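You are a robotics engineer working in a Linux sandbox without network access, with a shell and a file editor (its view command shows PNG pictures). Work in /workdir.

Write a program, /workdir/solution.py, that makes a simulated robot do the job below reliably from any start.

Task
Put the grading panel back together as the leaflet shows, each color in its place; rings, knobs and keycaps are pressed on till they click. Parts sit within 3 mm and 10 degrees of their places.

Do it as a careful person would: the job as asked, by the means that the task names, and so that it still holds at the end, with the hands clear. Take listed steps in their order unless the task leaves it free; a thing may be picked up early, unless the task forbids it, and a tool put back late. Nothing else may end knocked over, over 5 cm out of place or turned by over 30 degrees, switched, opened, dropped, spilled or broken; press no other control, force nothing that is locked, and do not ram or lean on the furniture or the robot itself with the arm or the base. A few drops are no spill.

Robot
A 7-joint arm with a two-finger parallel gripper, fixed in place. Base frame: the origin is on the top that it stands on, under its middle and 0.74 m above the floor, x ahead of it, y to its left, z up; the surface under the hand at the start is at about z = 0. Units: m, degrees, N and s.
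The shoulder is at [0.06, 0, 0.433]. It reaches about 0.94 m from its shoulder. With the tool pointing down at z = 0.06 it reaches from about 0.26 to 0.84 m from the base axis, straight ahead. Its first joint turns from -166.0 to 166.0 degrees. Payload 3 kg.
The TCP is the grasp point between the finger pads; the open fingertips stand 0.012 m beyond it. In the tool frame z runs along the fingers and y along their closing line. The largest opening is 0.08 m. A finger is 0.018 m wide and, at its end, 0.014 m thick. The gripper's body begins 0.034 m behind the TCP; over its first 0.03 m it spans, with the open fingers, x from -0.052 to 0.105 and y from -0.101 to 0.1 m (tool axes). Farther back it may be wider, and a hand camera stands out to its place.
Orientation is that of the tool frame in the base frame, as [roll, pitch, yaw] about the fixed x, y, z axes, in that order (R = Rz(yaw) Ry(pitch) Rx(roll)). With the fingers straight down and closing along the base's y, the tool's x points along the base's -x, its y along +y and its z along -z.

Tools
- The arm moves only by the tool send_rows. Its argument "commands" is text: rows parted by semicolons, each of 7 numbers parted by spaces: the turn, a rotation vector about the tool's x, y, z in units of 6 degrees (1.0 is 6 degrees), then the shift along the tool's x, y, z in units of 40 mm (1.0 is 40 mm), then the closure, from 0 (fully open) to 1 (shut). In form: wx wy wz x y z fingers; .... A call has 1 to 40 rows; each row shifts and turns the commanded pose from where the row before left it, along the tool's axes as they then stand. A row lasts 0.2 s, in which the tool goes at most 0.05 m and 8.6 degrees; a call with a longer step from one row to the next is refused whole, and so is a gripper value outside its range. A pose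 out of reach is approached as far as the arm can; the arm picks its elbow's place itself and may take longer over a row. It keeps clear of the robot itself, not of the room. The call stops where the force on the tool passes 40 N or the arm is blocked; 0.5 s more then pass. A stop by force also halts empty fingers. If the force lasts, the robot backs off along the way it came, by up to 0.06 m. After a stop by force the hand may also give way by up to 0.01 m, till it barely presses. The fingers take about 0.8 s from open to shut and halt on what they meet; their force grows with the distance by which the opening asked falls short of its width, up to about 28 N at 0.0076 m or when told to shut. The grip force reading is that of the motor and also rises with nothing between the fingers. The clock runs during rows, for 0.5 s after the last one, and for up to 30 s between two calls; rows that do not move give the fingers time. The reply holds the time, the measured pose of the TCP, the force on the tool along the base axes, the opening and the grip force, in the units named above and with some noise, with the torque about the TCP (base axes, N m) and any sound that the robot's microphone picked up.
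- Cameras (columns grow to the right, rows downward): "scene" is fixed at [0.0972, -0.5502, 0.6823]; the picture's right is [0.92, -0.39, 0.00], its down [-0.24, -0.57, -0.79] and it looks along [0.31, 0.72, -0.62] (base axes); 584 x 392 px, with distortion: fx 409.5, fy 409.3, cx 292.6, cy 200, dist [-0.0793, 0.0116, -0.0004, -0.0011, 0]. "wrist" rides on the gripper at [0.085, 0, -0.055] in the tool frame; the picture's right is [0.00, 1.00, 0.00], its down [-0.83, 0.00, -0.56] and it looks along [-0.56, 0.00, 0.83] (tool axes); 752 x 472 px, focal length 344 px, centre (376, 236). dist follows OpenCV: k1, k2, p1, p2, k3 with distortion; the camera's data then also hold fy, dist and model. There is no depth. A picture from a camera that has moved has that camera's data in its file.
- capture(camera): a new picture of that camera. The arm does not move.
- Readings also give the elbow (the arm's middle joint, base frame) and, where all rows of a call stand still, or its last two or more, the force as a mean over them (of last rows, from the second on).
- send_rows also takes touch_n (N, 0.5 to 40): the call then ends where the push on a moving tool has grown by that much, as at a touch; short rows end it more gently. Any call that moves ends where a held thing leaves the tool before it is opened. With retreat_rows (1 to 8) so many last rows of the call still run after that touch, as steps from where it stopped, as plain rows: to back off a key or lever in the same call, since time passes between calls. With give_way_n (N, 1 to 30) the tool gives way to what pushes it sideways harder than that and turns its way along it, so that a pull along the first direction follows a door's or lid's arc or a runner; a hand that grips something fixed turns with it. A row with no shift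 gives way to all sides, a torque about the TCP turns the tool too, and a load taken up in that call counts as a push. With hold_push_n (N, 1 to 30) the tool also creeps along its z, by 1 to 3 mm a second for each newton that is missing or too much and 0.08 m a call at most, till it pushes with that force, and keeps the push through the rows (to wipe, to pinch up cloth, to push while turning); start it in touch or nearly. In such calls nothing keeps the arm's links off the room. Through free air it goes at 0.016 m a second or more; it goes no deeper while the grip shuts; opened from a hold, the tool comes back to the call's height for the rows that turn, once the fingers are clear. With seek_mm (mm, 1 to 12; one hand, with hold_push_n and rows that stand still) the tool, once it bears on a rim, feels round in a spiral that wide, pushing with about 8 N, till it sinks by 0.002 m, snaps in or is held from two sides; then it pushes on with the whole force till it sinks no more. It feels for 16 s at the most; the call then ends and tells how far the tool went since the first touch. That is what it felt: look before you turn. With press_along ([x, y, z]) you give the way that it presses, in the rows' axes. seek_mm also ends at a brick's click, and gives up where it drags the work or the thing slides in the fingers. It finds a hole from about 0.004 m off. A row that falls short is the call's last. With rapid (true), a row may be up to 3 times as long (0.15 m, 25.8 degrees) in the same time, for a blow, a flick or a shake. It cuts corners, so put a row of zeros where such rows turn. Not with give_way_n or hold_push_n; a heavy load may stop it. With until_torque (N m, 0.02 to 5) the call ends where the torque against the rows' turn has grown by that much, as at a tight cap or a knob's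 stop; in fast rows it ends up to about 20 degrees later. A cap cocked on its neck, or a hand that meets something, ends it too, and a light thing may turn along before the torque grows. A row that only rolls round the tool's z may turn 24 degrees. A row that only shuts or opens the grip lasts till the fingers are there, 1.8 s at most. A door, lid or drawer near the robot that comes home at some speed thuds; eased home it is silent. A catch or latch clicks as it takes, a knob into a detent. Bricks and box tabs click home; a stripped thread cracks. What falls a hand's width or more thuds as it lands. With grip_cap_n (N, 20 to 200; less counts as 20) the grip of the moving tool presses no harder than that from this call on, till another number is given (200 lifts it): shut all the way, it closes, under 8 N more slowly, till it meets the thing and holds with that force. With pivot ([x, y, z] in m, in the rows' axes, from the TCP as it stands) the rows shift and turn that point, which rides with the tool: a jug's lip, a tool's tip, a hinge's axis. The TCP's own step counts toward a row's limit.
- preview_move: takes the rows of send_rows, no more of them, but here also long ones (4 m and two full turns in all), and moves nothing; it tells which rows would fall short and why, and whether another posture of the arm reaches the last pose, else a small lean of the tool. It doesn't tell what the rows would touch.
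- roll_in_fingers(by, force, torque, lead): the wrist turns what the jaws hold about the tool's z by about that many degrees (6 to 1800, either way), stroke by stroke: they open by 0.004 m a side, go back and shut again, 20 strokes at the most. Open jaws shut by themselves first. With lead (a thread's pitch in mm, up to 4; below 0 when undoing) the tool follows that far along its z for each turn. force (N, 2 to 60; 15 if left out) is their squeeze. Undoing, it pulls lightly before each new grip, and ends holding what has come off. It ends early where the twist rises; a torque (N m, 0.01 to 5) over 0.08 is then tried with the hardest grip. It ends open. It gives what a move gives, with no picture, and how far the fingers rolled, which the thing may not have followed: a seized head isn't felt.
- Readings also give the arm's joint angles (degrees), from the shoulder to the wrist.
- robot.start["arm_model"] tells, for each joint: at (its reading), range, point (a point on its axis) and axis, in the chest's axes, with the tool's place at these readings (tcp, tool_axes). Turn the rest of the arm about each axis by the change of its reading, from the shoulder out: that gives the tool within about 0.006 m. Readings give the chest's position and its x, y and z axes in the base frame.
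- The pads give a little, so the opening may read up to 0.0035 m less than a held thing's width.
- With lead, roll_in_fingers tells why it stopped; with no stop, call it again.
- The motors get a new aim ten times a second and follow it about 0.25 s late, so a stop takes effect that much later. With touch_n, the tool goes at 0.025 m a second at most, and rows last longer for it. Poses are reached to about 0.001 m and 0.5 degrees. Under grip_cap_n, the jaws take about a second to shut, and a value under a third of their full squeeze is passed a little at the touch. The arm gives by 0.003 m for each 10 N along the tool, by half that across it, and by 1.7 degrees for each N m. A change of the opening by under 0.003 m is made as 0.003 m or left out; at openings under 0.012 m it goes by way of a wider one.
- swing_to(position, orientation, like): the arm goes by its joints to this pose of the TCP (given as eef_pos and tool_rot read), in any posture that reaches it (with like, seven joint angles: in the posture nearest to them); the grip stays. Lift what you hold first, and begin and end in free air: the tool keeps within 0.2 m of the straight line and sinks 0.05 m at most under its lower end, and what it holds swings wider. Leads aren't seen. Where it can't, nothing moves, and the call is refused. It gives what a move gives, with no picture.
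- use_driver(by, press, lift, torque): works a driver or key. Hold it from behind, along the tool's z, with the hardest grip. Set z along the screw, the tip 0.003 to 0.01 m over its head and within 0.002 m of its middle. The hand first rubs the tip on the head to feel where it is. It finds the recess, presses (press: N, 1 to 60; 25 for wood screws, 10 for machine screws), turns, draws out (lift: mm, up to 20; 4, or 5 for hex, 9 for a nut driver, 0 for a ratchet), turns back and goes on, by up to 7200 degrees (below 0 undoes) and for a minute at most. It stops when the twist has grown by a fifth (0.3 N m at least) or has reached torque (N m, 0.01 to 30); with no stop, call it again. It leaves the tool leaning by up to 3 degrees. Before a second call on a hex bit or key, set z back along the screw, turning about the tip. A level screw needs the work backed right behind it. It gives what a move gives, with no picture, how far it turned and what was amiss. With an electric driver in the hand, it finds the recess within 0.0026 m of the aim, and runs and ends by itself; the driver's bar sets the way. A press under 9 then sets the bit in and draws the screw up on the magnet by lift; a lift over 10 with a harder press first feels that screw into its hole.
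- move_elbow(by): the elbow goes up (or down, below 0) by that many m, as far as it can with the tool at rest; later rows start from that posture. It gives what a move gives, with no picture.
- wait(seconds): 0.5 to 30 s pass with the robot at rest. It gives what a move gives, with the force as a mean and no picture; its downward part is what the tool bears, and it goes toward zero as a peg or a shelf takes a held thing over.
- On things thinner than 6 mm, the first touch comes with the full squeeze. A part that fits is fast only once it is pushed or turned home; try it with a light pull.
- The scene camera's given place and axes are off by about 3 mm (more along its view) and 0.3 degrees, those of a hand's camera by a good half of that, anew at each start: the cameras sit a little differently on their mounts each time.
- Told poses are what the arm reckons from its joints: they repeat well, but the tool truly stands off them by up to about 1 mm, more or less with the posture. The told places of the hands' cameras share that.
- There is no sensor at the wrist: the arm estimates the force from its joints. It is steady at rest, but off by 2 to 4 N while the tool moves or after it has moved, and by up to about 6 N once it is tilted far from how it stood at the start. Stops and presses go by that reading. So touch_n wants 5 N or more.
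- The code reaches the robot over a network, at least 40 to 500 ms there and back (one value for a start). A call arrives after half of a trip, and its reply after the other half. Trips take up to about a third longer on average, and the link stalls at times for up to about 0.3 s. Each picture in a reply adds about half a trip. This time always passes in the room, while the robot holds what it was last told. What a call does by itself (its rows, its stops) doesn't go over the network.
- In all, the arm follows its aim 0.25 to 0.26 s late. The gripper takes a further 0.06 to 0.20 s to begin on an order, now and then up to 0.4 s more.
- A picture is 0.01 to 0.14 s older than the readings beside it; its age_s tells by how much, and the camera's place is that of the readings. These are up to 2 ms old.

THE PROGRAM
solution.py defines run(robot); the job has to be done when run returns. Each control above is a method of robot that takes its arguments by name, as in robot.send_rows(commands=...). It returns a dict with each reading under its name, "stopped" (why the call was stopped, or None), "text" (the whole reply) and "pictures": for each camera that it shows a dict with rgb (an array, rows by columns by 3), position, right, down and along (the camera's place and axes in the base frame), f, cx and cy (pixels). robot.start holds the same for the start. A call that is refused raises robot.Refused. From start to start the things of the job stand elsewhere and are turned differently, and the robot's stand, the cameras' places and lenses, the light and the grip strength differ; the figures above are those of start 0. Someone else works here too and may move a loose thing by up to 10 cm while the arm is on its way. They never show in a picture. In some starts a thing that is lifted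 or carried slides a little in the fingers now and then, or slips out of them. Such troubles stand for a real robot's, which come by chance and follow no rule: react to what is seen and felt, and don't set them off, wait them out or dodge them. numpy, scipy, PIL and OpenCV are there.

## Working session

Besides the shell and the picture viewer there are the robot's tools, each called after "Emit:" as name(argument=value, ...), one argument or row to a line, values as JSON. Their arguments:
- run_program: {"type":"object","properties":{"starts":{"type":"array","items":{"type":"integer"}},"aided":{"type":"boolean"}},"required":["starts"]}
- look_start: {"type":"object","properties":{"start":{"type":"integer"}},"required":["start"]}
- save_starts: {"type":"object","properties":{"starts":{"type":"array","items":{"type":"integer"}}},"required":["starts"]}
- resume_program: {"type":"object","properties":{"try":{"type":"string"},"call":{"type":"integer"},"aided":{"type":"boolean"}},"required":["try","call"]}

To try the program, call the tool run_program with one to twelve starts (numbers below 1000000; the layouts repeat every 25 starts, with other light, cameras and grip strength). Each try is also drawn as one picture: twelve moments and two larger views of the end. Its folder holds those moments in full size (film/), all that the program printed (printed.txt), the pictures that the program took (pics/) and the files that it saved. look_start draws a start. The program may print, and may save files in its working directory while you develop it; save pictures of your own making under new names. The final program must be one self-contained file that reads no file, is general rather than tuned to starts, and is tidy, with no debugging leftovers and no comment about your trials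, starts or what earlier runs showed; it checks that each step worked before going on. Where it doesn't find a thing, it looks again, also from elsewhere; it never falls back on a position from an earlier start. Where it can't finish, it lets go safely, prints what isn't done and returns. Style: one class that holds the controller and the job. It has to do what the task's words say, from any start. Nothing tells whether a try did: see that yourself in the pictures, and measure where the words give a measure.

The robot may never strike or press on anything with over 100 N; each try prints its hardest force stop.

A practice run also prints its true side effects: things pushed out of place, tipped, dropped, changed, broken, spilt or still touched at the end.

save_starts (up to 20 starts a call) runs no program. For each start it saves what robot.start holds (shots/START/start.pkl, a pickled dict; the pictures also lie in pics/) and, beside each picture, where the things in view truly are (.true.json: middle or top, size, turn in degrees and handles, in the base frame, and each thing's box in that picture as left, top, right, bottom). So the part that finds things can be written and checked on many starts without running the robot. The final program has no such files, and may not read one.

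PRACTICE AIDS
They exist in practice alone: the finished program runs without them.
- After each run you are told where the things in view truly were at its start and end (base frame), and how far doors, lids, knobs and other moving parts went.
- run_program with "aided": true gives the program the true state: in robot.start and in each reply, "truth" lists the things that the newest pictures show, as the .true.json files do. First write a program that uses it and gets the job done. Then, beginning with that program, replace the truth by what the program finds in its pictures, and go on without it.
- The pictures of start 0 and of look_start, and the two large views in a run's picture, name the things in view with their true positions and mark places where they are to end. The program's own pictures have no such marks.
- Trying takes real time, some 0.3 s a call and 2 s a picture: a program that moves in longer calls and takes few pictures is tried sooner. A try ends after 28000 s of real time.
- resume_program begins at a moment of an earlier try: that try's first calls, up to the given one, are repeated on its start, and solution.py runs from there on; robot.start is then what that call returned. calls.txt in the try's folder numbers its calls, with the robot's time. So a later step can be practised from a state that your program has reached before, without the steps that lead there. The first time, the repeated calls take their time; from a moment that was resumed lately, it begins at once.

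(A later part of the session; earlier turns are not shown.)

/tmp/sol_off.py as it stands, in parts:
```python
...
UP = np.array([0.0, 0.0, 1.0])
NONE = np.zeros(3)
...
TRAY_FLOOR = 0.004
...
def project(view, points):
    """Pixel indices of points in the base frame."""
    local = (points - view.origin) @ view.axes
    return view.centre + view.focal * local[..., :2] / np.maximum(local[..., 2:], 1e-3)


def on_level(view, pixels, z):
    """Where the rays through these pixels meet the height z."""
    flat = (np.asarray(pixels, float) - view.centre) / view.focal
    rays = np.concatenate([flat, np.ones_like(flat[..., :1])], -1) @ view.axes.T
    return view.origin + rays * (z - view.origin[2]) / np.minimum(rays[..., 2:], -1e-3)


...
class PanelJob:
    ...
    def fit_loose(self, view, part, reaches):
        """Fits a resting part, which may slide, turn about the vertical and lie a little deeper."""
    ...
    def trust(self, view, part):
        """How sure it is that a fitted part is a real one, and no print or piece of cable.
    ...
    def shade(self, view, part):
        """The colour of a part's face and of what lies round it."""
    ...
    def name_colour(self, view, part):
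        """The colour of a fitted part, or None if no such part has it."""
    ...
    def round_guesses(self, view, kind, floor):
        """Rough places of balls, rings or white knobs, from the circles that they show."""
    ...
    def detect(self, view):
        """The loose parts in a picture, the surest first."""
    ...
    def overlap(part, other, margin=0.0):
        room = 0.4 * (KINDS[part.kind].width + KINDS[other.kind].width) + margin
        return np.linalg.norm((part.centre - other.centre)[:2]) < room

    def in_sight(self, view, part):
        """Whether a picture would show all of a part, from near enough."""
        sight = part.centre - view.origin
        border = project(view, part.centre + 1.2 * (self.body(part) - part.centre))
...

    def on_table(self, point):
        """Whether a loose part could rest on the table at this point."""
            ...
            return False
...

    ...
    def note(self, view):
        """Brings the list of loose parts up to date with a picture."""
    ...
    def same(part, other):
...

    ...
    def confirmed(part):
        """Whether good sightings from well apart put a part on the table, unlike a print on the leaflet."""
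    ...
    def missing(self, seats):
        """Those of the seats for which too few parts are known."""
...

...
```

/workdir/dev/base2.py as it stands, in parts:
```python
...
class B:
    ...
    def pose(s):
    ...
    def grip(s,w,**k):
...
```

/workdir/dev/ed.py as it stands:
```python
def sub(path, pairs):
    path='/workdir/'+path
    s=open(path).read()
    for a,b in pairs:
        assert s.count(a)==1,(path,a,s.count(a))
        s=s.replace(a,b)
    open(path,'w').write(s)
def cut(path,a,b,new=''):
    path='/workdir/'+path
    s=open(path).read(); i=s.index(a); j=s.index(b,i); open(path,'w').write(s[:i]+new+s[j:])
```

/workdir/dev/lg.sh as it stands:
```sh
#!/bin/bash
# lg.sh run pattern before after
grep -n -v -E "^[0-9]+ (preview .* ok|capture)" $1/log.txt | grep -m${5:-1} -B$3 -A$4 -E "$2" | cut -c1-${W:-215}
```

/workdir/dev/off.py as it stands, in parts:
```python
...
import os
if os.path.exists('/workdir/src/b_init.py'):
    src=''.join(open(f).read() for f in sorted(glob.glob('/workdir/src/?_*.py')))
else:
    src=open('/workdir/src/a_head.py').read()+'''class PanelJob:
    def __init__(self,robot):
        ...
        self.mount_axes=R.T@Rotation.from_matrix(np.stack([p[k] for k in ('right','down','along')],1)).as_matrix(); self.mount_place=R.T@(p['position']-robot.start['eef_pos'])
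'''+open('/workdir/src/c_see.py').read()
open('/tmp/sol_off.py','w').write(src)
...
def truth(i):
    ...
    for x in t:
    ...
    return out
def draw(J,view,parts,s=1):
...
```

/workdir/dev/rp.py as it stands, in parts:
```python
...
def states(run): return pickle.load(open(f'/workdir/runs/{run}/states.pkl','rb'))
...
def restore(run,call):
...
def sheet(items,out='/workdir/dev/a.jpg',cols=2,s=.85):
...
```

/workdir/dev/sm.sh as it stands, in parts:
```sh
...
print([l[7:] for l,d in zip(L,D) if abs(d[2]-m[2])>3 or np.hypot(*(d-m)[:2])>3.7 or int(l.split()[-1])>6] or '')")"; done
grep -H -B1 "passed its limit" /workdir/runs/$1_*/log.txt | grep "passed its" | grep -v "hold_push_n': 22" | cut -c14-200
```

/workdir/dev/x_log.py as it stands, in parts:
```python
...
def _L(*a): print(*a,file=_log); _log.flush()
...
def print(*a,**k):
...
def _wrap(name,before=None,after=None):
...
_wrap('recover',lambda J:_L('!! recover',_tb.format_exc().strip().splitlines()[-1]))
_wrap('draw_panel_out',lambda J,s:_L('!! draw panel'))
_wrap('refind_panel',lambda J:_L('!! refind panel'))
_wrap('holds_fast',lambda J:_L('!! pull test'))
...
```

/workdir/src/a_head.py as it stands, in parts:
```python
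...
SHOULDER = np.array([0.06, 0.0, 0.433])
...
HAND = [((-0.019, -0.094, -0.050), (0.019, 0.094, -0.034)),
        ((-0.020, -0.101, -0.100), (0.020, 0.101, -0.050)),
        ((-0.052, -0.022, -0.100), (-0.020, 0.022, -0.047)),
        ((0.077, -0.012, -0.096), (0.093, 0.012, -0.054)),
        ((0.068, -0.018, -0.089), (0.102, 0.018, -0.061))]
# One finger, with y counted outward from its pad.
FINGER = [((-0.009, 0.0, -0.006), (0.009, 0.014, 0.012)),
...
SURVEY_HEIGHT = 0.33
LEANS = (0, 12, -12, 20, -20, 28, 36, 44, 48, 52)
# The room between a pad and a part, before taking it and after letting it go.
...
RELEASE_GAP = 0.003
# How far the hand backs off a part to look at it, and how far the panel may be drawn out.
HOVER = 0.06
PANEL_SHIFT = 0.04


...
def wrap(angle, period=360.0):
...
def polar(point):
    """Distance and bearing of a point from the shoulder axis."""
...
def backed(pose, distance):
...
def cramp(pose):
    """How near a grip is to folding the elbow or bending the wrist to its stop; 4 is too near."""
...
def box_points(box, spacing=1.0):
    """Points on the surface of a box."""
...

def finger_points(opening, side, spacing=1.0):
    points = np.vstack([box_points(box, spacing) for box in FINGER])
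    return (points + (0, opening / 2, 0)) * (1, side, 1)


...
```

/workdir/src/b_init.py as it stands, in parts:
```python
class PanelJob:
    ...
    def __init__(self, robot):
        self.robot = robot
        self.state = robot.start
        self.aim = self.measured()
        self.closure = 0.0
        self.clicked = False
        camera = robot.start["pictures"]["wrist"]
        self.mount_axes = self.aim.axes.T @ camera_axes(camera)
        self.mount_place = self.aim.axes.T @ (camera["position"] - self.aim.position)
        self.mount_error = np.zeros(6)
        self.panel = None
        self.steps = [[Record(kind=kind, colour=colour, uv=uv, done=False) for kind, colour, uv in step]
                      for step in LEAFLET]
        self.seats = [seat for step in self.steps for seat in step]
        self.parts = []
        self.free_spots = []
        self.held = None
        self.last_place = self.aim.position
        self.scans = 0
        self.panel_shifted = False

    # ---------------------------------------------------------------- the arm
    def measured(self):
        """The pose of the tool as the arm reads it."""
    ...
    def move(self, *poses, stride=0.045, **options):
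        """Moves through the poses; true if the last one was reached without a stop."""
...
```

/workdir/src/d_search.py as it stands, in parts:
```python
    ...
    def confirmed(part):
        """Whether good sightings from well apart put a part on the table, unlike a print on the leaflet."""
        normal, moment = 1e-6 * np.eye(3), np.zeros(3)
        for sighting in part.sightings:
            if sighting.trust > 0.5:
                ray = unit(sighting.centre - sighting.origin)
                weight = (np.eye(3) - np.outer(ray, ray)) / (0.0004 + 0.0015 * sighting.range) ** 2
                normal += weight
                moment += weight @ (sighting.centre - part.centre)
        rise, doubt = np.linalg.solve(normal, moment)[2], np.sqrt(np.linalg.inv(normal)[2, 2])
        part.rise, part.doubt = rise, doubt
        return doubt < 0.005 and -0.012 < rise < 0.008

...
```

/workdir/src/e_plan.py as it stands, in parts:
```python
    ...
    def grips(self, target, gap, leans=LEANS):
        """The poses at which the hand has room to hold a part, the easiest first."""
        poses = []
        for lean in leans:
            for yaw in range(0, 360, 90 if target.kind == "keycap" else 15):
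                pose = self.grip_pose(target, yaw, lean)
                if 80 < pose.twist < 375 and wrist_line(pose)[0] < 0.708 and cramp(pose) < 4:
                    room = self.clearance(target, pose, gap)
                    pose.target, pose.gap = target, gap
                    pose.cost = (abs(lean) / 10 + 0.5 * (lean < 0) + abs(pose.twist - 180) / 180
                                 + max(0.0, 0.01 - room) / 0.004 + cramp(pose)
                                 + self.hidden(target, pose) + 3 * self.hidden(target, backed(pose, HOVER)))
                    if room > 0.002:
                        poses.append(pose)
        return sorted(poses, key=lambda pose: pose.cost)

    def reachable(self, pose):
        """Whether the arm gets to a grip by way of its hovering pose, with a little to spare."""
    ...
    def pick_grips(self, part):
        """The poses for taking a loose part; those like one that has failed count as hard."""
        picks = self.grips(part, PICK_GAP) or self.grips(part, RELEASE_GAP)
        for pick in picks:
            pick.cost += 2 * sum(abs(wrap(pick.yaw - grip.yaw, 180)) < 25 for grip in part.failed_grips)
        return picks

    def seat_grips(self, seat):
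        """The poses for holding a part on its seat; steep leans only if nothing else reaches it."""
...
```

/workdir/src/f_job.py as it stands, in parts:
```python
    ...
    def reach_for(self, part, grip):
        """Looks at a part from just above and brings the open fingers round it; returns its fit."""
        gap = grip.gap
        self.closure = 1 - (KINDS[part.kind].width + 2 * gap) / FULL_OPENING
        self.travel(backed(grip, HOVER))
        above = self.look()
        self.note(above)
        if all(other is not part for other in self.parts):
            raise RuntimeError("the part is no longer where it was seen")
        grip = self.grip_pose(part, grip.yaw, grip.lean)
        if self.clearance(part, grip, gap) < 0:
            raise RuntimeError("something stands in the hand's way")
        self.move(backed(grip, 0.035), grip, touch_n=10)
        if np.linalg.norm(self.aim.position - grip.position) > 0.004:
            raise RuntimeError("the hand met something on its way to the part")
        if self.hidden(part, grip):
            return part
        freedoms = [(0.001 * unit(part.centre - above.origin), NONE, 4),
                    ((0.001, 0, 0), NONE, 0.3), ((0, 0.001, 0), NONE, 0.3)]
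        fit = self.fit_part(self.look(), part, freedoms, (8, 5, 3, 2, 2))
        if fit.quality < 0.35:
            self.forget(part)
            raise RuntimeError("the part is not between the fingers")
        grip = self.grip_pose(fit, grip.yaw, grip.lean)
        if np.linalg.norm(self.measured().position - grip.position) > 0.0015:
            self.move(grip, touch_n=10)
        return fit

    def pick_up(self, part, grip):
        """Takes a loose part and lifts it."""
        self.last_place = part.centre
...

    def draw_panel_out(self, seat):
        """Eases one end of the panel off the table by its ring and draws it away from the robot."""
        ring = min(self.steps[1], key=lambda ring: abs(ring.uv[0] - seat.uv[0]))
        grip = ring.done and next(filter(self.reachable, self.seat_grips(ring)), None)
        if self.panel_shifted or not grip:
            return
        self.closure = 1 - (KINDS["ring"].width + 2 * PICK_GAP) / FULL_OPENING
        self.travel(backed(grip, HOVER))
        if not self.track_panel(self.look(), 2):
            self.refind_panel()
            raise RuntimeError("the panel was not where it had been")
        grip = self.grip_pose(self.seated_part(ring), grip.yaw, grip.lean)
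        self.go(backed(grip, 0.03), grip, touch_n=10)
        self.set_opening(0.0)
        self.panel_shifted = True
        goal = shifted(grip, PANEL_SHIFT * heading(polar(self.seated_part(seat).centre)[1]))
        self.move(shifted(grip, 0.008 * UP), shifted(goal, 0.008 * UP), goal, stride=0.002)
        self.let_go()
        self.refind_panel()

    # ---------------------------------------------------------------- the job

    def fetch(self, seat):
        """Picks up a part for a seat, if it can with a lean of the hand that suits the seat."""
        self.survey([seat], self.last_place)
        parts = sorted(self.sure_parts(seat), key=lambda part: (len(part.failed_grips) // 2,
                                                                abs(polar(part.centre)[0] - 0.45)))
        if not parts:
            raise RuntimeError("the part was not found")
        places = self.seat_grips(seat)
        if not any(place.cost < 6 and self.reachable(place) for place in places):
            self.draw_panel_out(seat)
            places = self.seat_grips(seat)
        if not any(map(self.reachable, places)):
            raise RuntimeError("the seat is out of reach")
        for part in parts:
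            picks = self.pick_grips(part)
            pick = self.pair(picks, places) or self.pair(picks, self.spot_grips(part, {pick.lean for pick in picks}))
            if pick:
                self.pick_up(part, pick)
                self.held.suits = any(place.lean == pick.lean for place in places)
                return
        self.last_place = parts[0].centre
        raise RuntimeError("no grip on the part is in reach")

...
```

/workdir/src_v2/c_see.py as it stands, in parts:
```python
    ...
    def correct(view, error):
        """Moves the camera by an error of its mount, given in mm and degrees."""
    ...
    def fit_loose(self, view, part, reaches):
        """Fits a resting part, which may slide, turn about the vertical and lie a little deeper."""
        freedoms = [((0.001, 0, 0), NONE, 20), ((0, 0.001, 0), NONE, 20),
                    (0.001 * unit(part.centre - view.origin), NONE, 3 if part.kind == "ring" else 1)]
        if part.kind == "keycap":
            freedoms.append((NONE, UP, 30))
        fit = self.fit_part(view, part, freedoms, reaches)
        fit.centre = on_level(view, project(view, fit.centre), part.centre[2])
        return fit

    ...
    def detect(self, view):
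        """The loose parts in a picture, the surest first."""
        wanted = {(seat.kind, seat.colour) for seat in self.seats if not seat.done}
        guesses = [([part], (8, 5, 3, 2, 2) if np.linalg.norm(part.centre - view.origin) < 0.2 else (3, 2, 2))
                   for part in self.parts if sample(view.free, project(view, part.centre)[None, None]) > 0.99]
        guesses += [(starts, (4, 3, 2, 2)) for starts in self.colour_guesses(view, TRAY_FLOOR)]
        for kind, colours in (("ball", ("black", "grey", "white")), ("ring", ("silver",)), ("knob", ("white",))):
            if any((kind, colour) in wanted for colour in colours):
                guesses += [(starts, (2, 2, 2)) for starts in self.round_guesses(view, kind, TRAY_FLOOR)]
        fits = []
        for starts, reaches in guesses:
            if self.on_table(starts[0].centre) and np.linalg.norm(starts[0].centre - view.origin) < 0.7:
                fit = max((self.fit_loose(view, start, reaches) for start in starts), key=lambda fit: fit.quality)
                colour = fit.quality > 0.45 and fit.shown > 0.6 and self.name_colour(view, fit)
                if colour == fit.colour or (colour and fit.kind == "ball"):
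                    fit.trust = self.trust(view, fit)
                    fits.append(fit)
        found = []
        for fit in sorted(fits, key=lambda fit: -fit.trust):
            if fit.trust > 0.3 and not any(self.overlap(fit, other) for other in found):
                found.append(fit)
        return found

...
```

View /workdir/dev/a.jpg

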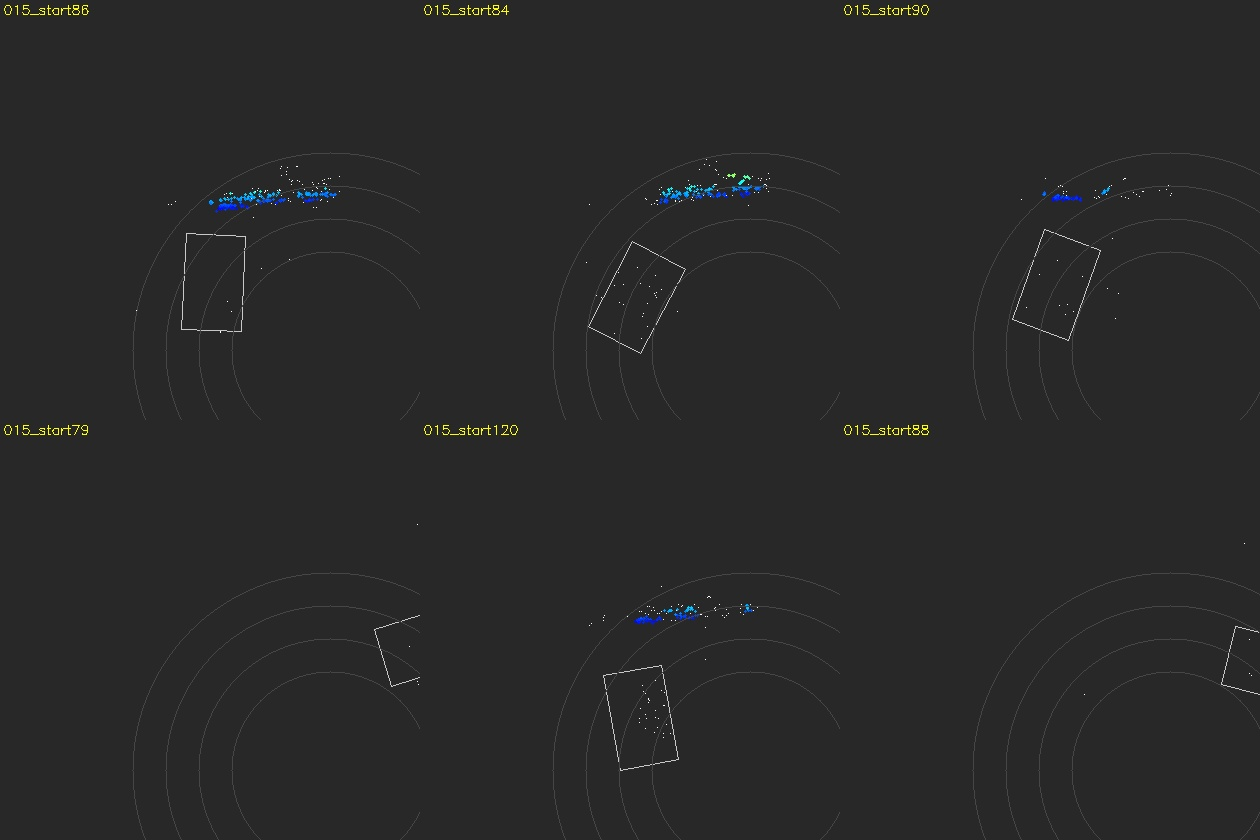

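```bash
cd /workdir; W=250 dev/lg.sh runs/015_start120 "draw panel" 2 22; cat dev/t15.py; cd dev; cat > t24.py <<'E'
from rp import *
run='015_start89'
c0=np.array([.159,.64,.017])
n=0
for s in states(run):
    if s['call']<164 or s['call']>260: continue
    J,v,_=restore(run,s['call'])
    p=Record(kind='ring',colour='silver',centre=on_level(v,project(v,c0),.011),axes=np.eye(3))
    if not J.in_sight(v,p): continue
    f=J.fit_loose(v,p,(3,2,2)); g=[x[0] for x in J.round_guesses(v,'ring',TRAY_FLOOR) if np.linalg.norm((x[0].centre-p.centre)[:2])<.01]
    print(s['call'],'range %.2f q %.2f trust %.2f'%(np.linalg.norm(p.centre-v.origin),f.quality,J.trust(v,f)),len(g),J.name_colour(v,f))
E
python3 t24.py
```

```text
274:   done True 
275:=== FILL knob white (0.11475, 0.06705) [123.7, 225.2, 38.7]
276:!! draw panel
278:185 send_rows 10 {} t 239.4 [115.8, 341.5, 104.0] [-179.9, 0.0, -105.0] F [2.0, 1.5, 2.1] op 0.0716 0.1 J [78, 21, -2, 160, -18, -1, 20]  
280:   panel True [217.42, 319.25, -0.18, 194.88]
281:187 send_rows 3 {'touch_n': 10} t 242.7 [115.8, 341.3, 43.4] [-179.9, 0.0, -105.0] F [0.5, 3.0, 2.0] op 0.0716 0.1 J [82, 35, -5, 155, -17, -10, 20]  
282:188 send_rows 1 {} t 244.2 [116.8, 341.2, 43.6] [-179.9, 0.0, -105.2] F [1.3, 2.1, 1.5] op 0.056 39.2 J [82, 35, -5, 155, -17, -10, 20]  
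283:189 send_rows 29 {} t 250.5 [125.3, 375.2, 47.9] [180.0, -0.6, -105.0] F [-4.4, -13.6, 20.2] op 0.0555 36.2 J [78, 34, -2, 150, -17, -4, 19]  {'heard': 'pop'}
284:190 send_rows 1 {} t 252.4 [125.0, 374.7, 48.1] [180.0, -0.6, -105.0] F [1.1, 2.0, 2.1] op 0.0616 0.1 J [78, 34, -2, 150, -17, -4, 19]  
285:191 send_rows 3 {} t 253.5 [127.0, 380.0, 103.1] [-180.0, -0.1, -105.1] F [0.0, 2.5, 0.7] op 0.0616 0.0 J [73, 23, 2, 154, -17, 2, 18]  
286:!! refind panel
288:193 send_rows 7 {} t 255.5 [210.4, 304.7, 189.9] [179.7, -11.9, -115.9] F [1.6, 2.4, 1.3] op 0.0616 0.0 J [52, 1, 11, 159, 0, 31, 0]  
290:   TRUTH new grading panel [0.22, 0.333, 0.019] -170.0 0
291:   TRUTH new black trackball [0.302, 0.394, 0.029] 72.0 10
292:   TRUTH new grey trackball [0.212, 0.378, 0.029] 102.0 17
293:   TRUTH new white trackball [0.121, 0.363, 0.029] 80.0 9
294:   panel False [217.42, 319.25, -0.18, 194.88]
295:   panel True [218.84, 331.14, 0.27, 190.03]
298:-- pick knob white [386.0, 122.7, 13.5] pose [387.0, 123.0, 23.4] yaw 195 twist 175 lean 20
299:197 send_rows 12 {} t 260.2 [407.0, 128.6, 79.0] [-179.9, -20.1, -164.9] F [1.8, 2.1, 1.4] op 0.0325 0.1 J [29, 28, -7, 143, 12, 28, -4]  
301:   note 20 sure 11 missing []
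302:199 send_rows 3 {'touch_n': 10} t 263.6 [388.1, 124.0, 22.8] [180.0, -20.0, -164.9] F [2.6, 2.3, 2.0] op 0.0325 0.0 J [26, 38, -3, 142, 14, 20, -6]  
304:201 send_rows 1 {} t 264.9 [388.2, 124.1, 22.9] [180.0, -20.0, -164.9] F [2.4, 2.4, 2.0] op 0.0169 39.2 J [26, 38, -3, 142, 14, 20, -6]  
305:202 send_rows 4 {} t 266.2 [407.3, 129.6, 79.7] [180.0, -20.0, -164.9] F [2.3, 2.3, 0.5] op 0.0169 39.2 J [28, 28, -6, 143, 11, 28, -4]  
306:   held [-1.39, -0.0, 9.21] hover [386.6, 123.4, 13.5] q 0.88 close [386.5, 123.2, 13.8] q 0.73 L [1.57, 1.5, 1.56, 1.6, 1.55, 1.55]
import sys; sys.path.insert(0,'/workdir/dev')
from off import *
YAW={}
for i in [int(a) for a in sys.argv[1:]] or range(25):
    J=job(i); t=layout(i); p=[x for x in t if x['name']=='grading panel'][0]; o,a=room(i)
    J.panel=np.r_[p['centre'][:2],0,p['yaw']]; J.panel[:3]+=0.0017*heading(p['yaw']+90)
    ky=dict(zip(range(14),[-9,0,-9,9,0,9,0,0,0,0,0,0,0,-9]))
    for n,(k,c,q) in enumerate(truth(i)):
        J.parts.append(Record(kind=k,colour=c,centre=np.r_[q,.004+KINDS[k].height/2],axes=turn(UP,a+ky.get(n,0)),sure=True))
    out=[]
    for step in J.steps:
        for seat in sorted(step,key=lambda s:polar(J.seated_part(s).centre)[0]*(s.kind!='ball')):
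            if not J.sure_parts(seat): seat.done=True; out.append('?'); continue
            part=min(J.sure_parts(seat),key=lambda part:abs(polar(part.centre)[0]-.45))
            P=J.grips(part,PICK_GAP); Q=J.grips(J.seated_part(seat),RELEASE_GAP)
            f=lambda L,t,g:'NONE' if not L else 'c%.0f l%d t%d r%.0f'%(L[0].cost,L[0].lean,L[0].twist,J.clearance(t,L[0],g)*1e3)
            if not P or P[0].cost>6: out.append('pick %s%s(%.3f,%.3f) %s'%(part.colour[:2],part.kind[:2],*part.centre[:2],f(P,part,PICK_GAP)))
            sp=J.seated_part(seat)
            if not Q or Q[0].cost>3.5: out.append('SEAT %s%s(%.3f,%.3f) %s'%(sp.colour[:2],sp.kind[:2],*sp.centre[:2],f(Q,sp,RELEASE_GAP)))
            J.forget(part); seat.done=True
    print(i,' | '.join(out),flush=True)
164 range 0.44 q 0.63 trust 0.53 1 silver
166 range 0.45 q 0.65 trust 0.52 1 silver
168 range 0.52 q 0.53 trust 0.35 1 silver
170 range 0.59 q 0.49 trust 0.29 2 silver
206 range 0.44 q 0.63 trust 0.43 2 silver
208 range 0.43 q 0.60 trust 0.31 1 silver
212 range 0.55 q 0.54 trust 0.34 1 silver
214 range 0.50 q 0.49 trust 0.35 1 silver
248 range 0.44 q 0.63 trust 0.44 2 silver
250 range 0.52 q 0.52 trust 0.40 1 silver
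252 range 0.46 q 0.62 trust 0.46 1 silver
```

```bash
cd /workdir; cp -r src src_v3; cd dev; cat > e1.py <<'E'
from ed import *
sub('src/a_head.py',[
('''# One finger, with''','''WRIST = ((-0.05, -0.05, -0.27), (0.05, 0.05, -0.10))
# One finger, with'''),
('''# How far the hand backs off a part to look at it, and how far the panel may be drawn out.
HOVER = 0.06
PANEL_SHIFT = 0.04
''','''# How far the hand backs off a part to look at it.
HOVER = 0.06
# Beyond this distance from the robot, tall things like the leaflet may stand behind the parts.
OPEN_GROUND = 0.40
'''),
('LEANS = (0, 12, -12, 20, -20, 28, 36, 44, 48, 52)','LEANS = (0, 12, -12, 20, -20, 28, 36, 44, 48, 52, 56)'),
('''def finger_points(''','''def overhang(pose):
    """How far the hovering hand and wrist reach out over the ground behind a grip, the low parts counting most."""
    points = np.vstack([box_points(box) for box in (*HAND, WRIST)]) @ pose.axes.T + backed(pose, HOVER).position
    outmost = np.max(np.hypot(*(points - SHOULDER).T[:2]) - 0.5 * points[:, 2])
    return max(0.0, outmost - max(polar(pose.position)[0] + 0.05, OPEN_GROUND))


def finger_points('''),
])
sub('src/b_init.py',[('''        self.panel_shifted = False
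''','')])
sub('src/e_plan.py',[
('''+ max(0.0, 0.01 - room) / 0.004 + cramp(pose)
''','''+ max(0.0, 0.01 - room) / 0.004 + cramp(pose) + overhang(pose) / 0.015
'''),
('''2 * sum(abs(wrap(pick.yaw - grip.yaw, 180)) < 25 for grip in part.failed_grips)''',
 '''2 * sum(np.cos(np.radians(pick.yaw - grip.yaw)) ** 2 for grip in part.failed_grips)'''),
])
cut('src/f_job.py','    def draw_panel_out','    # ---------------------------------------------------------------- the job')
sub('src/f_job.py',[
('''        if not any(place.cost < 6 and self.reachable(place) for place in places):
            self.draw_panel_out(seat)
            places = self.seat_grips(seat)
''',''),
('''            self.move(grip, touch_n=10)
        return fit
''','''            self.move(grip, touch_n=10)
        if self.measured().position[2] > grip.position[2] + 0.0025:
            raise RuntimeError("a finger stands on something beside the part")
        return fit
'''),
])
sub('dev/x_log.py',[("_wrap('draw_panel_out',lambda J,s:_L('!! draw panel'))\n","")])
E
python3 e1.py; python3 t15.py 20 11 9 15 | cut -c1-600; cat t20.py | head -40
```

```text
20 SEAT whkn(0.125,0.225) c7 l44 t190 r2 | pick yeke(0.189,-0.017) c6 l48 t179 r5 | SEAT puke(0.112,0.270) c4 l12 t202 r2 | SEAT puke(0.144,0.279) c4 l20 t131 r4
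11 pick yeke(0.188,-0.026) c6 l48 t181 r5
9 pick yeke(0.184,-0.022) c6 l48 t179 r5
15 
# replay note() over the logged pictures of a run, before the first pick
from rp import *
for r in sys.argv[1:]:
    run=glob.glob(f'/workdir/runs/{r}')[0].split('/')[-1]; S=states(run); i=int(run.split('start')[1])
    err=S[-1]['err']; parts=[]; T=truth(i); rows=[]; n=0
    for s in S:
        if any(s['done']) or s['held']: break
        J,v,_=restore(run,s['call']); J.correct(v,err); J.panel=S[6]['panel']; J.parts=parts; J.note(v); parts=J.parts; n+=1
        for p in parts:
            if p.sightings[0].origin is v.origin and getattr(p,'doubt',1)<.008 and not hasattr(p,'logged'):
                real=any(t[0]==p.kind and np.linalg.norm(t[2]-p.centre[:2])<.012 for t in T)
                rows.append((real,p.rise,p.doubt,p))
                if p.sure: p.logged=1
    R=np.array([x[1:3] for x in rows if x[0]])*1e3
    print(run,'pics',n,'sure',sum(p.sure for p in parts),'missing',[(s.colour,s.kind) for s in J.missing(J.seats)],'rise',np.round(np.percentile(R[:,0],[0,10,50,90,100]),1),'z',np.round(np.abs(R[:,0]/R[:,1]).max(),1))
    print('   false:',[(x[3].colour,x[3].kind,np.round(x[3].centre[:2],2).tolist(),round(x[1]*1e3),round(x[2]*1e3),x[3].sure) for x in rows if not x[0]],flush=True)
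```

```bash
cd /workdir/dev; cat > e2.py <<'E'
from ed import *
sub('src/c_see.py',[
('''        """Fits a resting part, which may slide, turn about the vertical and lie a little deeper."""''',
 '''        """Fits a resting part, which may slide, lie a little deeper, turn or, if it is a ring, tip."""'''),
('''            freedoms.append((NONE, UP, 30))
''','''            freedoms.append((NONE, UP, 30))
        if part.kind == "ring":
            freedoms += [(NONE, axis, 5) for axis in np.eye(3)[:2]]
'''),
])
E
python3 e2.py; python3 t24.py; cat > t25.py <<'E'
# replay note() with a lenient trust; list false confirmed parts
from rp import *
import collections
for r in sys.argv[1:]:
    run=glob.glob(f'/workdir/runs/{r}')[0].split('/')[-1]; S=states(run); i=int(run.split('start')[1])
    err=S[-1]['err']; parts=[]; T=truth(i); n=0; F={}; tilt=[]
    for s in S:
        if any(s['done']) or s['held']: break
        J,v,_=restore(run,s['call']); J.correct(v,err); J.panel=S[6]['panel']; J.parts=parts; J.note(v); parts=J.parts; n+=1
        for p in parts:
            real=any(t[0]==p.kind and np.linalg.norm(t[2]-p.centre[:2])<.012 for t in T)
            if real and p.kind=='ring': tilt.append(np.degrees(np.arccos(p.axes[2,2])))
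            q=Record(centre=p.centre,sightings=[Record(**dict(vars(x),trust=1)) for x in p.sightings])
            if not real and J.confirmed(q): F[id(p)]=(p.colour,p.kind,np.round(p.centre[:2],2).tolist(),np.round([x.trust for x in p.sightings],2).tolist(),p.sure)
    print(run,n,'missing',[(s.colour,s.kind) for s in J.missing(J.seats)],'tilt',np.round(np.percentile(tilt or [0],[50,90,100]),1),list(F.values()),flush=True)
E
python3 t25.py 015_start{79,81,83,84,86,88} > /tmp/a.txt & python3 t25.py 015_start{89,90,91,94,95,120} > /tmp/b.txt; wait; cat /tmp/a.txt /tmp/b.txt
```

```text
164 range 0.44 q 0.88 trust 0.63 1 silver
166 range 0.45 q 0.85 trust 0.64 1 silver
168 range 0.52 q 0.86 trust 0.56 1 silver
170 range 0.59 q 0.87 trust 0.66 2 silver
206 range 0.44 q 0.91 trust 0.68 2 silver
208 range 0.43 q 0.90 trust 0.50 1 silver
212 range 0.55 q 0.91 trust 0.61 1 silver
214 range 0.50 q 0.83 trust 0.69 1 silver
248 range 0.44 q 0.91 trust 0.56 2 silver
250 range 0.52 q 0.84 trust 0.60 1 silver
252 range 0.46 q 0.81 trust 0.70 1 silver
015_start79 18 missing [] tilt [0.6 1.6 1.6] []
015_start81 12 missing [] tilt [0.6 1.4 1.5] []
015_start83 11 missing [] tilt [0.6 0.9 0.9] []
015_start84 14 missing [] tilt [0.6 1.7 1.7] []
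015_start86 14 missing [] tilt [0.6 1.  1.7] []
015_start88 26 missing [('grey', 'ball'), ('white', 'ball')] tilt [0.6 1.4 2.4] []
015_start89 12 missing [] tilt [0.5 1.5 1.8] []
015_start90 14 missing [] tilt [0.8 1.5 1.5] []
015_start91 11 missing [] tilt [0.6 0.7 1.2] []
015_start94 15 missing [] tilt [0.4 1.2 2. ] []
015_start95 13 missing [] tilt [0.6 2.3 2.4] []
015_start120 13 missing [] tilt [1.1 2.3 2.3] []
```

```bash
cd /workdir/dev; cat > t26.py <<'E'
from rp import *
run=sys.argv[1]; S=states(run); i=int(run.split('start')[1]); T=[t for t in truth(i) if t[0]=='ball']
print(T)
err=S[-1]['err']; parts=[]; it=[]
for s in S:
    if any(s['done']) or s['held']: break
    J,v,_=restore(run,s['call']); J.correct(v,err); J.panel=S[6]['panel']; J.parts=parts; J.note(v); parts=J.parts
    o=[]
    for t in T:
        p=Record(kind='ball',colour='grey',centre=np.r_[t[2],.021],axes=np.eye(3))
        if J.in_sight(v,p):
            f=J.fit_loose(v,p,(3,2,2)); m=[q for q in parts if J.same(q,f)]
            o.append('%s r%.2f q%.2f t%.2f %s'%(t[1],np.linalg.norm(p.centre-v.origin),f.quality,J.trust(v,f),[(q.sure,len(q.sightings),round(q.rise*1e3),round(q.doubt*1e3)) for q in m]))
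    if o: print(s['call'],o); it.append((v.rgb,s['call']))
sheet(it[:4])
E
python3 t26.py 015_start88 | cut -c1-220; grep -n -E "FILL ball|missing" ../runs/015_start88/log.txt | sed -n 22,40p | cut -c1-150
```

```text
[('ball', 'black', array([ 0.593, -0.298])), ('ball', 'grey', array([ 0.589, -0.383])), ('ball', 'white', array([ 0.597, -0.213]))]
3 ['grey r0.32 q0.76 t0.76 [(np.False_, 1, 0, 247379)]']
6 ['grey r0.39 q0.80 t0.80 [(np.True_, 2, 1, 3)]', 'white r0.38 q0.93 t0.93 [(np.False_, 1, 0, 244290)]']
9 ['black r0.39 q0.80 t0.80 [(np.False_, 1, 0, 243687)]']
12 ['black r0.32 q0.84 t0.84 [(np.True_, 2, 1, 3)]', 'white r0.35 q0.89 t0.88 [(np.True_, 2, 1, 2)]']
16 ['black r0.50 q0.85 t0.85 [(np.True_, 3, 1, 3)]', 'grey r0.51 q0.87 t0.87 [(np.True_, 3, 1, 3)]', 'white r0.50 q0.97 t0.97 [(np.True_, 3, 1, 2)]']
18 ['black r0.47 q0.82 t0.82 [(np.True_, 4, 1, 3)]', 'grey r0.51 q0.77 t0.77 [(np.True_, 4, 1, 3)]', 'white r0.45 q0.99 t0.99 [(np.True_, 4, 1, 2)]']
22 ['grey r0.59 q0.82 t0.75 [(np.True_, 5, 1, 3)]']
24 ['black r0.44 q0.86 t0.86 [(np.True_, 5, 1, 3)]', 'grey r0.44 q0.76 t0.76 [(np.True_, 6, 1, 3)]', 'white r0.46 q0.96 t0.96 [(np.True_, 6, 1, 2)]']
30 ['black r0.40 q0.77 t0.77 [(np.True_, 6, 1, 3)]', 'grey r0.44 q0.85 t0.85 []', 'white r0.39 q0.99 t0.99 [(np.True_, 6, 1, 2)]']
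32 ['black r0.52 q0.80 t0.71 [(np.True_, 6, 1, 3)]', 'grey r0.57 q0.83 t0.64 [(np.False_, 1, 0, 361298)]', 'white r0.48 q0.98 t0.98 [(np.True_, 6, 1, 2)]']
34 ['white r0.55 q0.99 t0.88 [(np.True_, 6, 1, 2)]']
40 ['black r0.48 q0.83 t0.75 [(np.True_, 6, 1, 3)]', 'white r0.43 q0.99 t0.95 []']
58 ['black r0.15 q0.89 t0.89 [(np.True_, 6, 1, 3)]', 'white r0.15 q0.93 t0.93 [(np.False_, 1, 0, 135240)]']
60 ['black r0.11 q0.97 t0.97 [(np.True_, 6, 1, 3)]']
78:   note 34 sure 18 missing [('grey', 'ball'), ('white', 'ball')]
81:   note 41 sure 18 missing [('grey', 'ball'), ('white', 'ball')]
84:   note 39 sure 18 missing [('grey', 'ball'), ('white', 'ball')]
85:=== FILL ball black (-0.092, -0.047) [399.7, -420.8, 29.2]
91:   note 40 sure 18 missing [('grey', 'ball'), ('white', 'ball')]
110:=== FILL ball grey (0.0, -0.047) [422.2, -331.5, 29.3]
115:   note 36 sure 18 missing [('grey', 'ball')]
118:   note 35 sure 18 missing [('white', 'ball')]
124:   note 35 sure 18 missing [('white', 'ball')]
142:=== FILL ball white (0.092, -0.047) [443.9, -242.2, 29.2]
147:   note 35 sure 17 missing [('white', 'ball')]
150:   note 35 sure 17 missing [('white', 'ball')]
153:   note 38 sure 18 missing []
159:   note 38 sure 18 missing []
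185:   note 41 sure 17 missing []
211:   note 40 sure 16 missing []
236:   note 39 sure 15 missing []
261:   note 38 sure 14 missing []
287:   note 37 sure 13 missing []
```

```bash
cd /workdir/dev; python3 t25.py $(ls ../runs | grep 014_ | head -6) > /tmp/a.txt & python3 t25.py $(ls ../runs | grep 014_ | tail -6) > /tmp/b.txt; wait; cat /tmp/a.txt /tmp/b.txt
```

```text
014_start50 26 missing [('grey', 'ball')] tilt [1.4 1.8 2.1] []
014_start51 17 missing [] tilt [1.3 2.1 3.3] [('silver', 'ring', [0.0, 0.41], [0.94, 0.92, 0.82, 0.74, 0.86, 0.91], np.True_)]
014_start52 12 missing [] tilt [0.6 2.2 3.6] []
014_start53 17 missing [] tilt [0.6 1.  2.3] []
014_start55 11 missing [] tilt [0.3 0.8 1. ] []
014_start57 18 missing [] tilt [1.  1.6 1.8] []
014_start60 14 missing [] tilt [0.7 1.3 1.8] []
014_start62 15 missing [] tilt [1.5 3.2 4.1] []
014_start67 11 missing [] tilt [0.4 1.6 1.7] []
014_start68 13 missing [] tilt [0.4 1.2 1.4] [('silver', 'ring', [0.42, 0.35], [0.86, 0.87, 0.87, 0.7], np.True_)]
014_start70 13 missing [] tilt [0.4 2.1 2.2] []
014_start71 13 missing [] tilt [0.9 1.4 1.4] []
```

```bash
cd /workdir/dev; cat > t27.py <<'E'
from rp import *
run='015_start88'; it=[]
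for c,xy in ((30,(.589,-.383)),(40,(.597,-.213))):
    J,v,s=restore(run,c)
    p=Record(kind='ball',colour='grey',centre=np.r_[xy,.021],axes=np.eye(3)); f=J.fit_loose(v,p,(3,2,2))
    face,g=J.shade(v,f); print(c,face,g,J.name_colour(v,f),cv2.cvtColor(np.float32(face)[None,None],cv2.COLOR_RGB2HSV),[(q.kind,q.colour,q.trust) for q in J.detect(v) if J.overlap(q,f,.01)], J.on_table(f.centre))
    it.append((draw(J,v,J.detect(v)),c))
sheet(it)
E
python3 t27.py
```

```text
30 [111.5 118.  122.5] [143. 147. 139.] grey [[[2.0454546e+02 8.9795917e-02 1.2250000e+02]]] [('ring', 'silver', np.float64(0.5176394104426159))] True
40 [193.  206.5 208. ] [137.  145.5 139. ] grey [[[1.8600000e+02 7.2115384e-02 2.0800000e+02]]] [] True
```

View /workdir/dev/a.jpg

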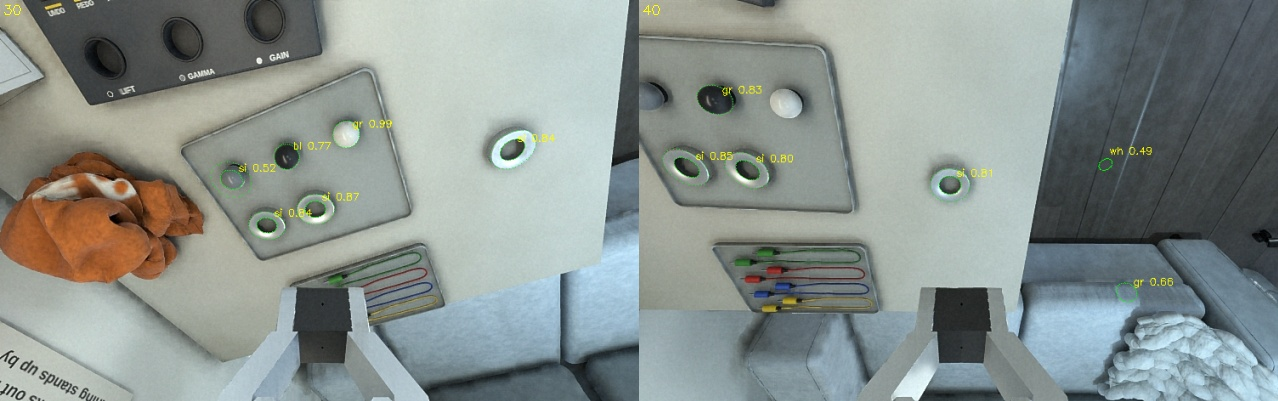

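```bash
cd /workdir/dev; cat > t27.py <<'E'
from rp import *
run='015_start88'; it=[]
for c,xy in ((30,(.589,-.383)),(40,(.597,-.213))):
    J,v,s=restore(run,c)
    p=Record(kind='ball',colour='grey',centre=np.r_[xy,.021],axes=np.eye(3))
    st=[q for q in J.parts if J.overlap(q,p)]+[g[0] for g in J.round_guesses(v,'ball',TRAY_FLOOR) if J.overlap(g[0],p)]
    for q in st+[p]:
        for R in ((3,2,2),(2,2,2),(5,3,2,2)):
            f=J.fit_loose(v,q,R); print(c,q.kind,q.colour,q.centre.round(4),R,f.centre.round(4),'q %.2f sh %.2f t %.2f'%(f.quality,f.shown,J.trust(v,f)),J.name_colour(v,f))
E
python3 t27.py
```

```text
30 ball grey [ 0.5883 -0.3836  0.021 ] (3, 2, 2) [ 0.588  -0.3821  0.021 ] q 0.82 sh 0.60 t 0.82 grey
30 ball grey [ 0.5883 -0.3836  0.021 ] (2, 2, 2) [ 0.5882 -0.382   0.021 ] q 0.85 sh 0.60 t 0.85 grey
30 ball grey [ 0.5883 -0.3836  0.021 ] (5, 3, 2, 2) [ 0.588  -0.3821  0.021 ] q 0.82 sh 0.60 t 0.82 grey
30 ball grey [ 0.5877 -0.3816  0.021 ] (3, 2, 2) [ 0.5883 -0.382   0.021 ] q 0.85 sh 0.60 t 0.85 grey
30 ball grey [ 0.5877 -0.3816  0.021 ] (2, 2, 2) [ 0.5883 -0.382   0.021 ] q 0.85 sh 0.60 t 0.85 grey
30 ball grey [ 0.5877 -0.3816  0.021 ] (5, 3, 2, 2) [ 0.5883 -0.382   0.021 ] q 0.85 sh 0.60 t 0.85 grey
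30 ball grey [ 0.5932 -0.3766  0.021 ] (3, 2, 2) [ 0.5918 -0.378   0.021 ] q 0.36 sh 0.62 t 0.36 grey
30 ball grey [ 0.5932 -0.3766  0.021 ] (2, 2, 2) [ 0.5921 -0.3782  0.021 ] q 0.37 sh 0.62 t 0.37 grey
30 ball grey [ 0.5932 -0.3766  0.021 ] (5, 3, 2, 2) [ 0.5886 -0.3763  0.021 ] q 0.31 sh 0.62 t 0.31 grey
30 ball grey [ 0.5852 -0.3741  0.021 ] (3, 2, 2) [ 0.5854 -0.3714  0.021 ] q 0.48 sh 0.62 t 0.22 grey
30 ball grey [ 0.5852 -0.3741  0.021 ] (2, 2, 2) [ 0.5844 -0.3719  0.021 ] q 0.40 sh 0.62 t 0.17 grey
30 ball grey [ 0.5852 -0.3741  0.021 ] (5, 3, 2, 2) [ 0.5854 -0.3714  0.021 ] q 0.47 sh 0.62 t 0.21 grey
30 ball grey [ 0.5809 -0.3768  0.021 ] (3, 2, 2) [ 0.5803 -0.3759  0.021 ] q 0.41 sh 0.62 t 0.22 grey
30 ball grey [ 0.5809 -0.3768  0.021 ] (2, 2, 2) [ 0.5804 -0.376   0.021 ] q 0.42 sh 0.62 t 0.23 grey
30 ball grey [ 0.5809 -0.3768  0.021 ] (5, 3, 2, 2) [ 0.5862 -0.3809  0.021 ] q 0.50 sh 0.62 t 0.50 grey
30 ball grey [ 0.589 -0.383  0.021] (3, 2, 2) [ 0.5883 -0.382   0.021 ] q 0.85 sh 0.60 t 0.85 grey
30 ball grey [ 0.589 -0.383  0.021] (2, 2, 2) [ 0.5883 -0.382   0.021 ] q 0.85 sh 0.60 t 0.85 grey
30 ball grey [ 0.589 -0.383  0.021] (5, 3, 2, 2) [ 0.5883 -0.382   0.021 ] q 0.85 sh 0.60 t 0.85 grey
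40 ball white [ 0.5952 -0.2136  0.021 ] (3, 2, 2) [ 0.5955 -0.2125  0.021 ] q 0.99 sh 0.60 t 0.96 grey
40 ball white [ 0.5952 -0.2136  0.021 ] (2, 2, 2) [ 0.5955 -0.2125  0.021 ] q 0.99 sh 0.60 t 0.96 grey
40 ball white [ 0.5952 -0.2136  0.021 ] (5, 3, 2, 2) [ 0.5955 -0.2125  0.021 ] q 0.99 sh 0.60 t 0.96 grey
40 ball grey [ 0.5959 -0.2135  0.021 ] (3, 2, 2) [ 0.5955 -0.2125  0.021 ] q 0.99 sh 0.60 t 0.96 grey
40 ball grey [ 0.5959 -0.2135  0.021 ] (2, 2, 2) [ 0.5955 -0.2125  0.021 ] q 0.99 sh 0.60 t 0.96 grey
40 ball grey [ 0.5959 -0.2135  0.021 ] (5, 3, 2, 2) [ 0.5955 -0.2125  0.021 ] q 0.99 sh 0.60 t 0.95 grey
40 ball grey [ 0.6    -0.2086  0.021 ] (3, 2, 2) [ 0.5979 -0.2102  0.021 ] q 0.31 sh 0.62 t 0.28 grey
40 ball grey [ 0.6    -0.2086  0.021 ] (2, 2, 2) [ 0.5982 -0.2103  0.021 ] q 0.31 sh 0.62 t 0.27 grey
40 ball grey [ 0.6    -0.2086  0.021 ] (5, 3, 2, 2) [ 0.5955 -0.2125  0.021 ] q 0.99 sh 0.60 t 0.96 grey
40 ball grey [ 0.5898 -0.2156  0.021 ] (3, 2, 2) [ 0.5912 -0.2159  0.021 ] q 0.28 sh 0.62 t 0.25 grey
40 ball grey [ 0.5898 -0.2156  0.021 ] (2, 2, 2) [ 0.5911 -0.2162  0.021 ] q 0.28 sh 0.62 t 0.27 grey
40 ball grey [ 0.5898 -0.2156  0.021 ] (5, 3, 2, 2) [ 0.5934 -0.2131  0.021 ] q 0.21 sh 0.62 t 0.21 grey
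40 ball grey [ 0.597 -0.213  0.021] (3, 2, 2) [ 0.5955 -0.2125  0.021 ] q 0.99 sh 0.60 t 0.95 grey
40 ball grey [ 0.597 -0.213  0.021] (2, 2, 2) [ 0.5955 -0.2125  0.021 ] q 0.99 sh 0.60 t 0.95 grey
40 ball grey [ 0.597 -0.213  0.021] (5, 3, 2, 2) [ 0.5955 -0.2125  0.021 ] q 0.99 sh 0.60 t 0.95 grey
```

```bash
cd /workdir/dev; cat > e3.py <<'E'
from ed import *
sub('src/c_see.py',[('fit.shown > 0.6 and','fit.shown > 0.5 and')])
sub('src/d_search.py',[('sighting.trust > 0.5','sighting.trust > 0.4')])
sub('dev/sm.sh',[('grep -H -B1 "passed its limit"','grep -H -E "leant|blocked|pop|thud" /workdir/runs/$1_*/log.txt | grep -v -E "PRINT|!!" | sed "s/F \\[.*J \\[[^]]*\\]//" | cut -c14-230\ngrep -H -B1 "passed its limit"')])
E
python3 e3.py; cd ..; python3 dev/build.py dev/x_log.py
```

```text
1351 lines
```

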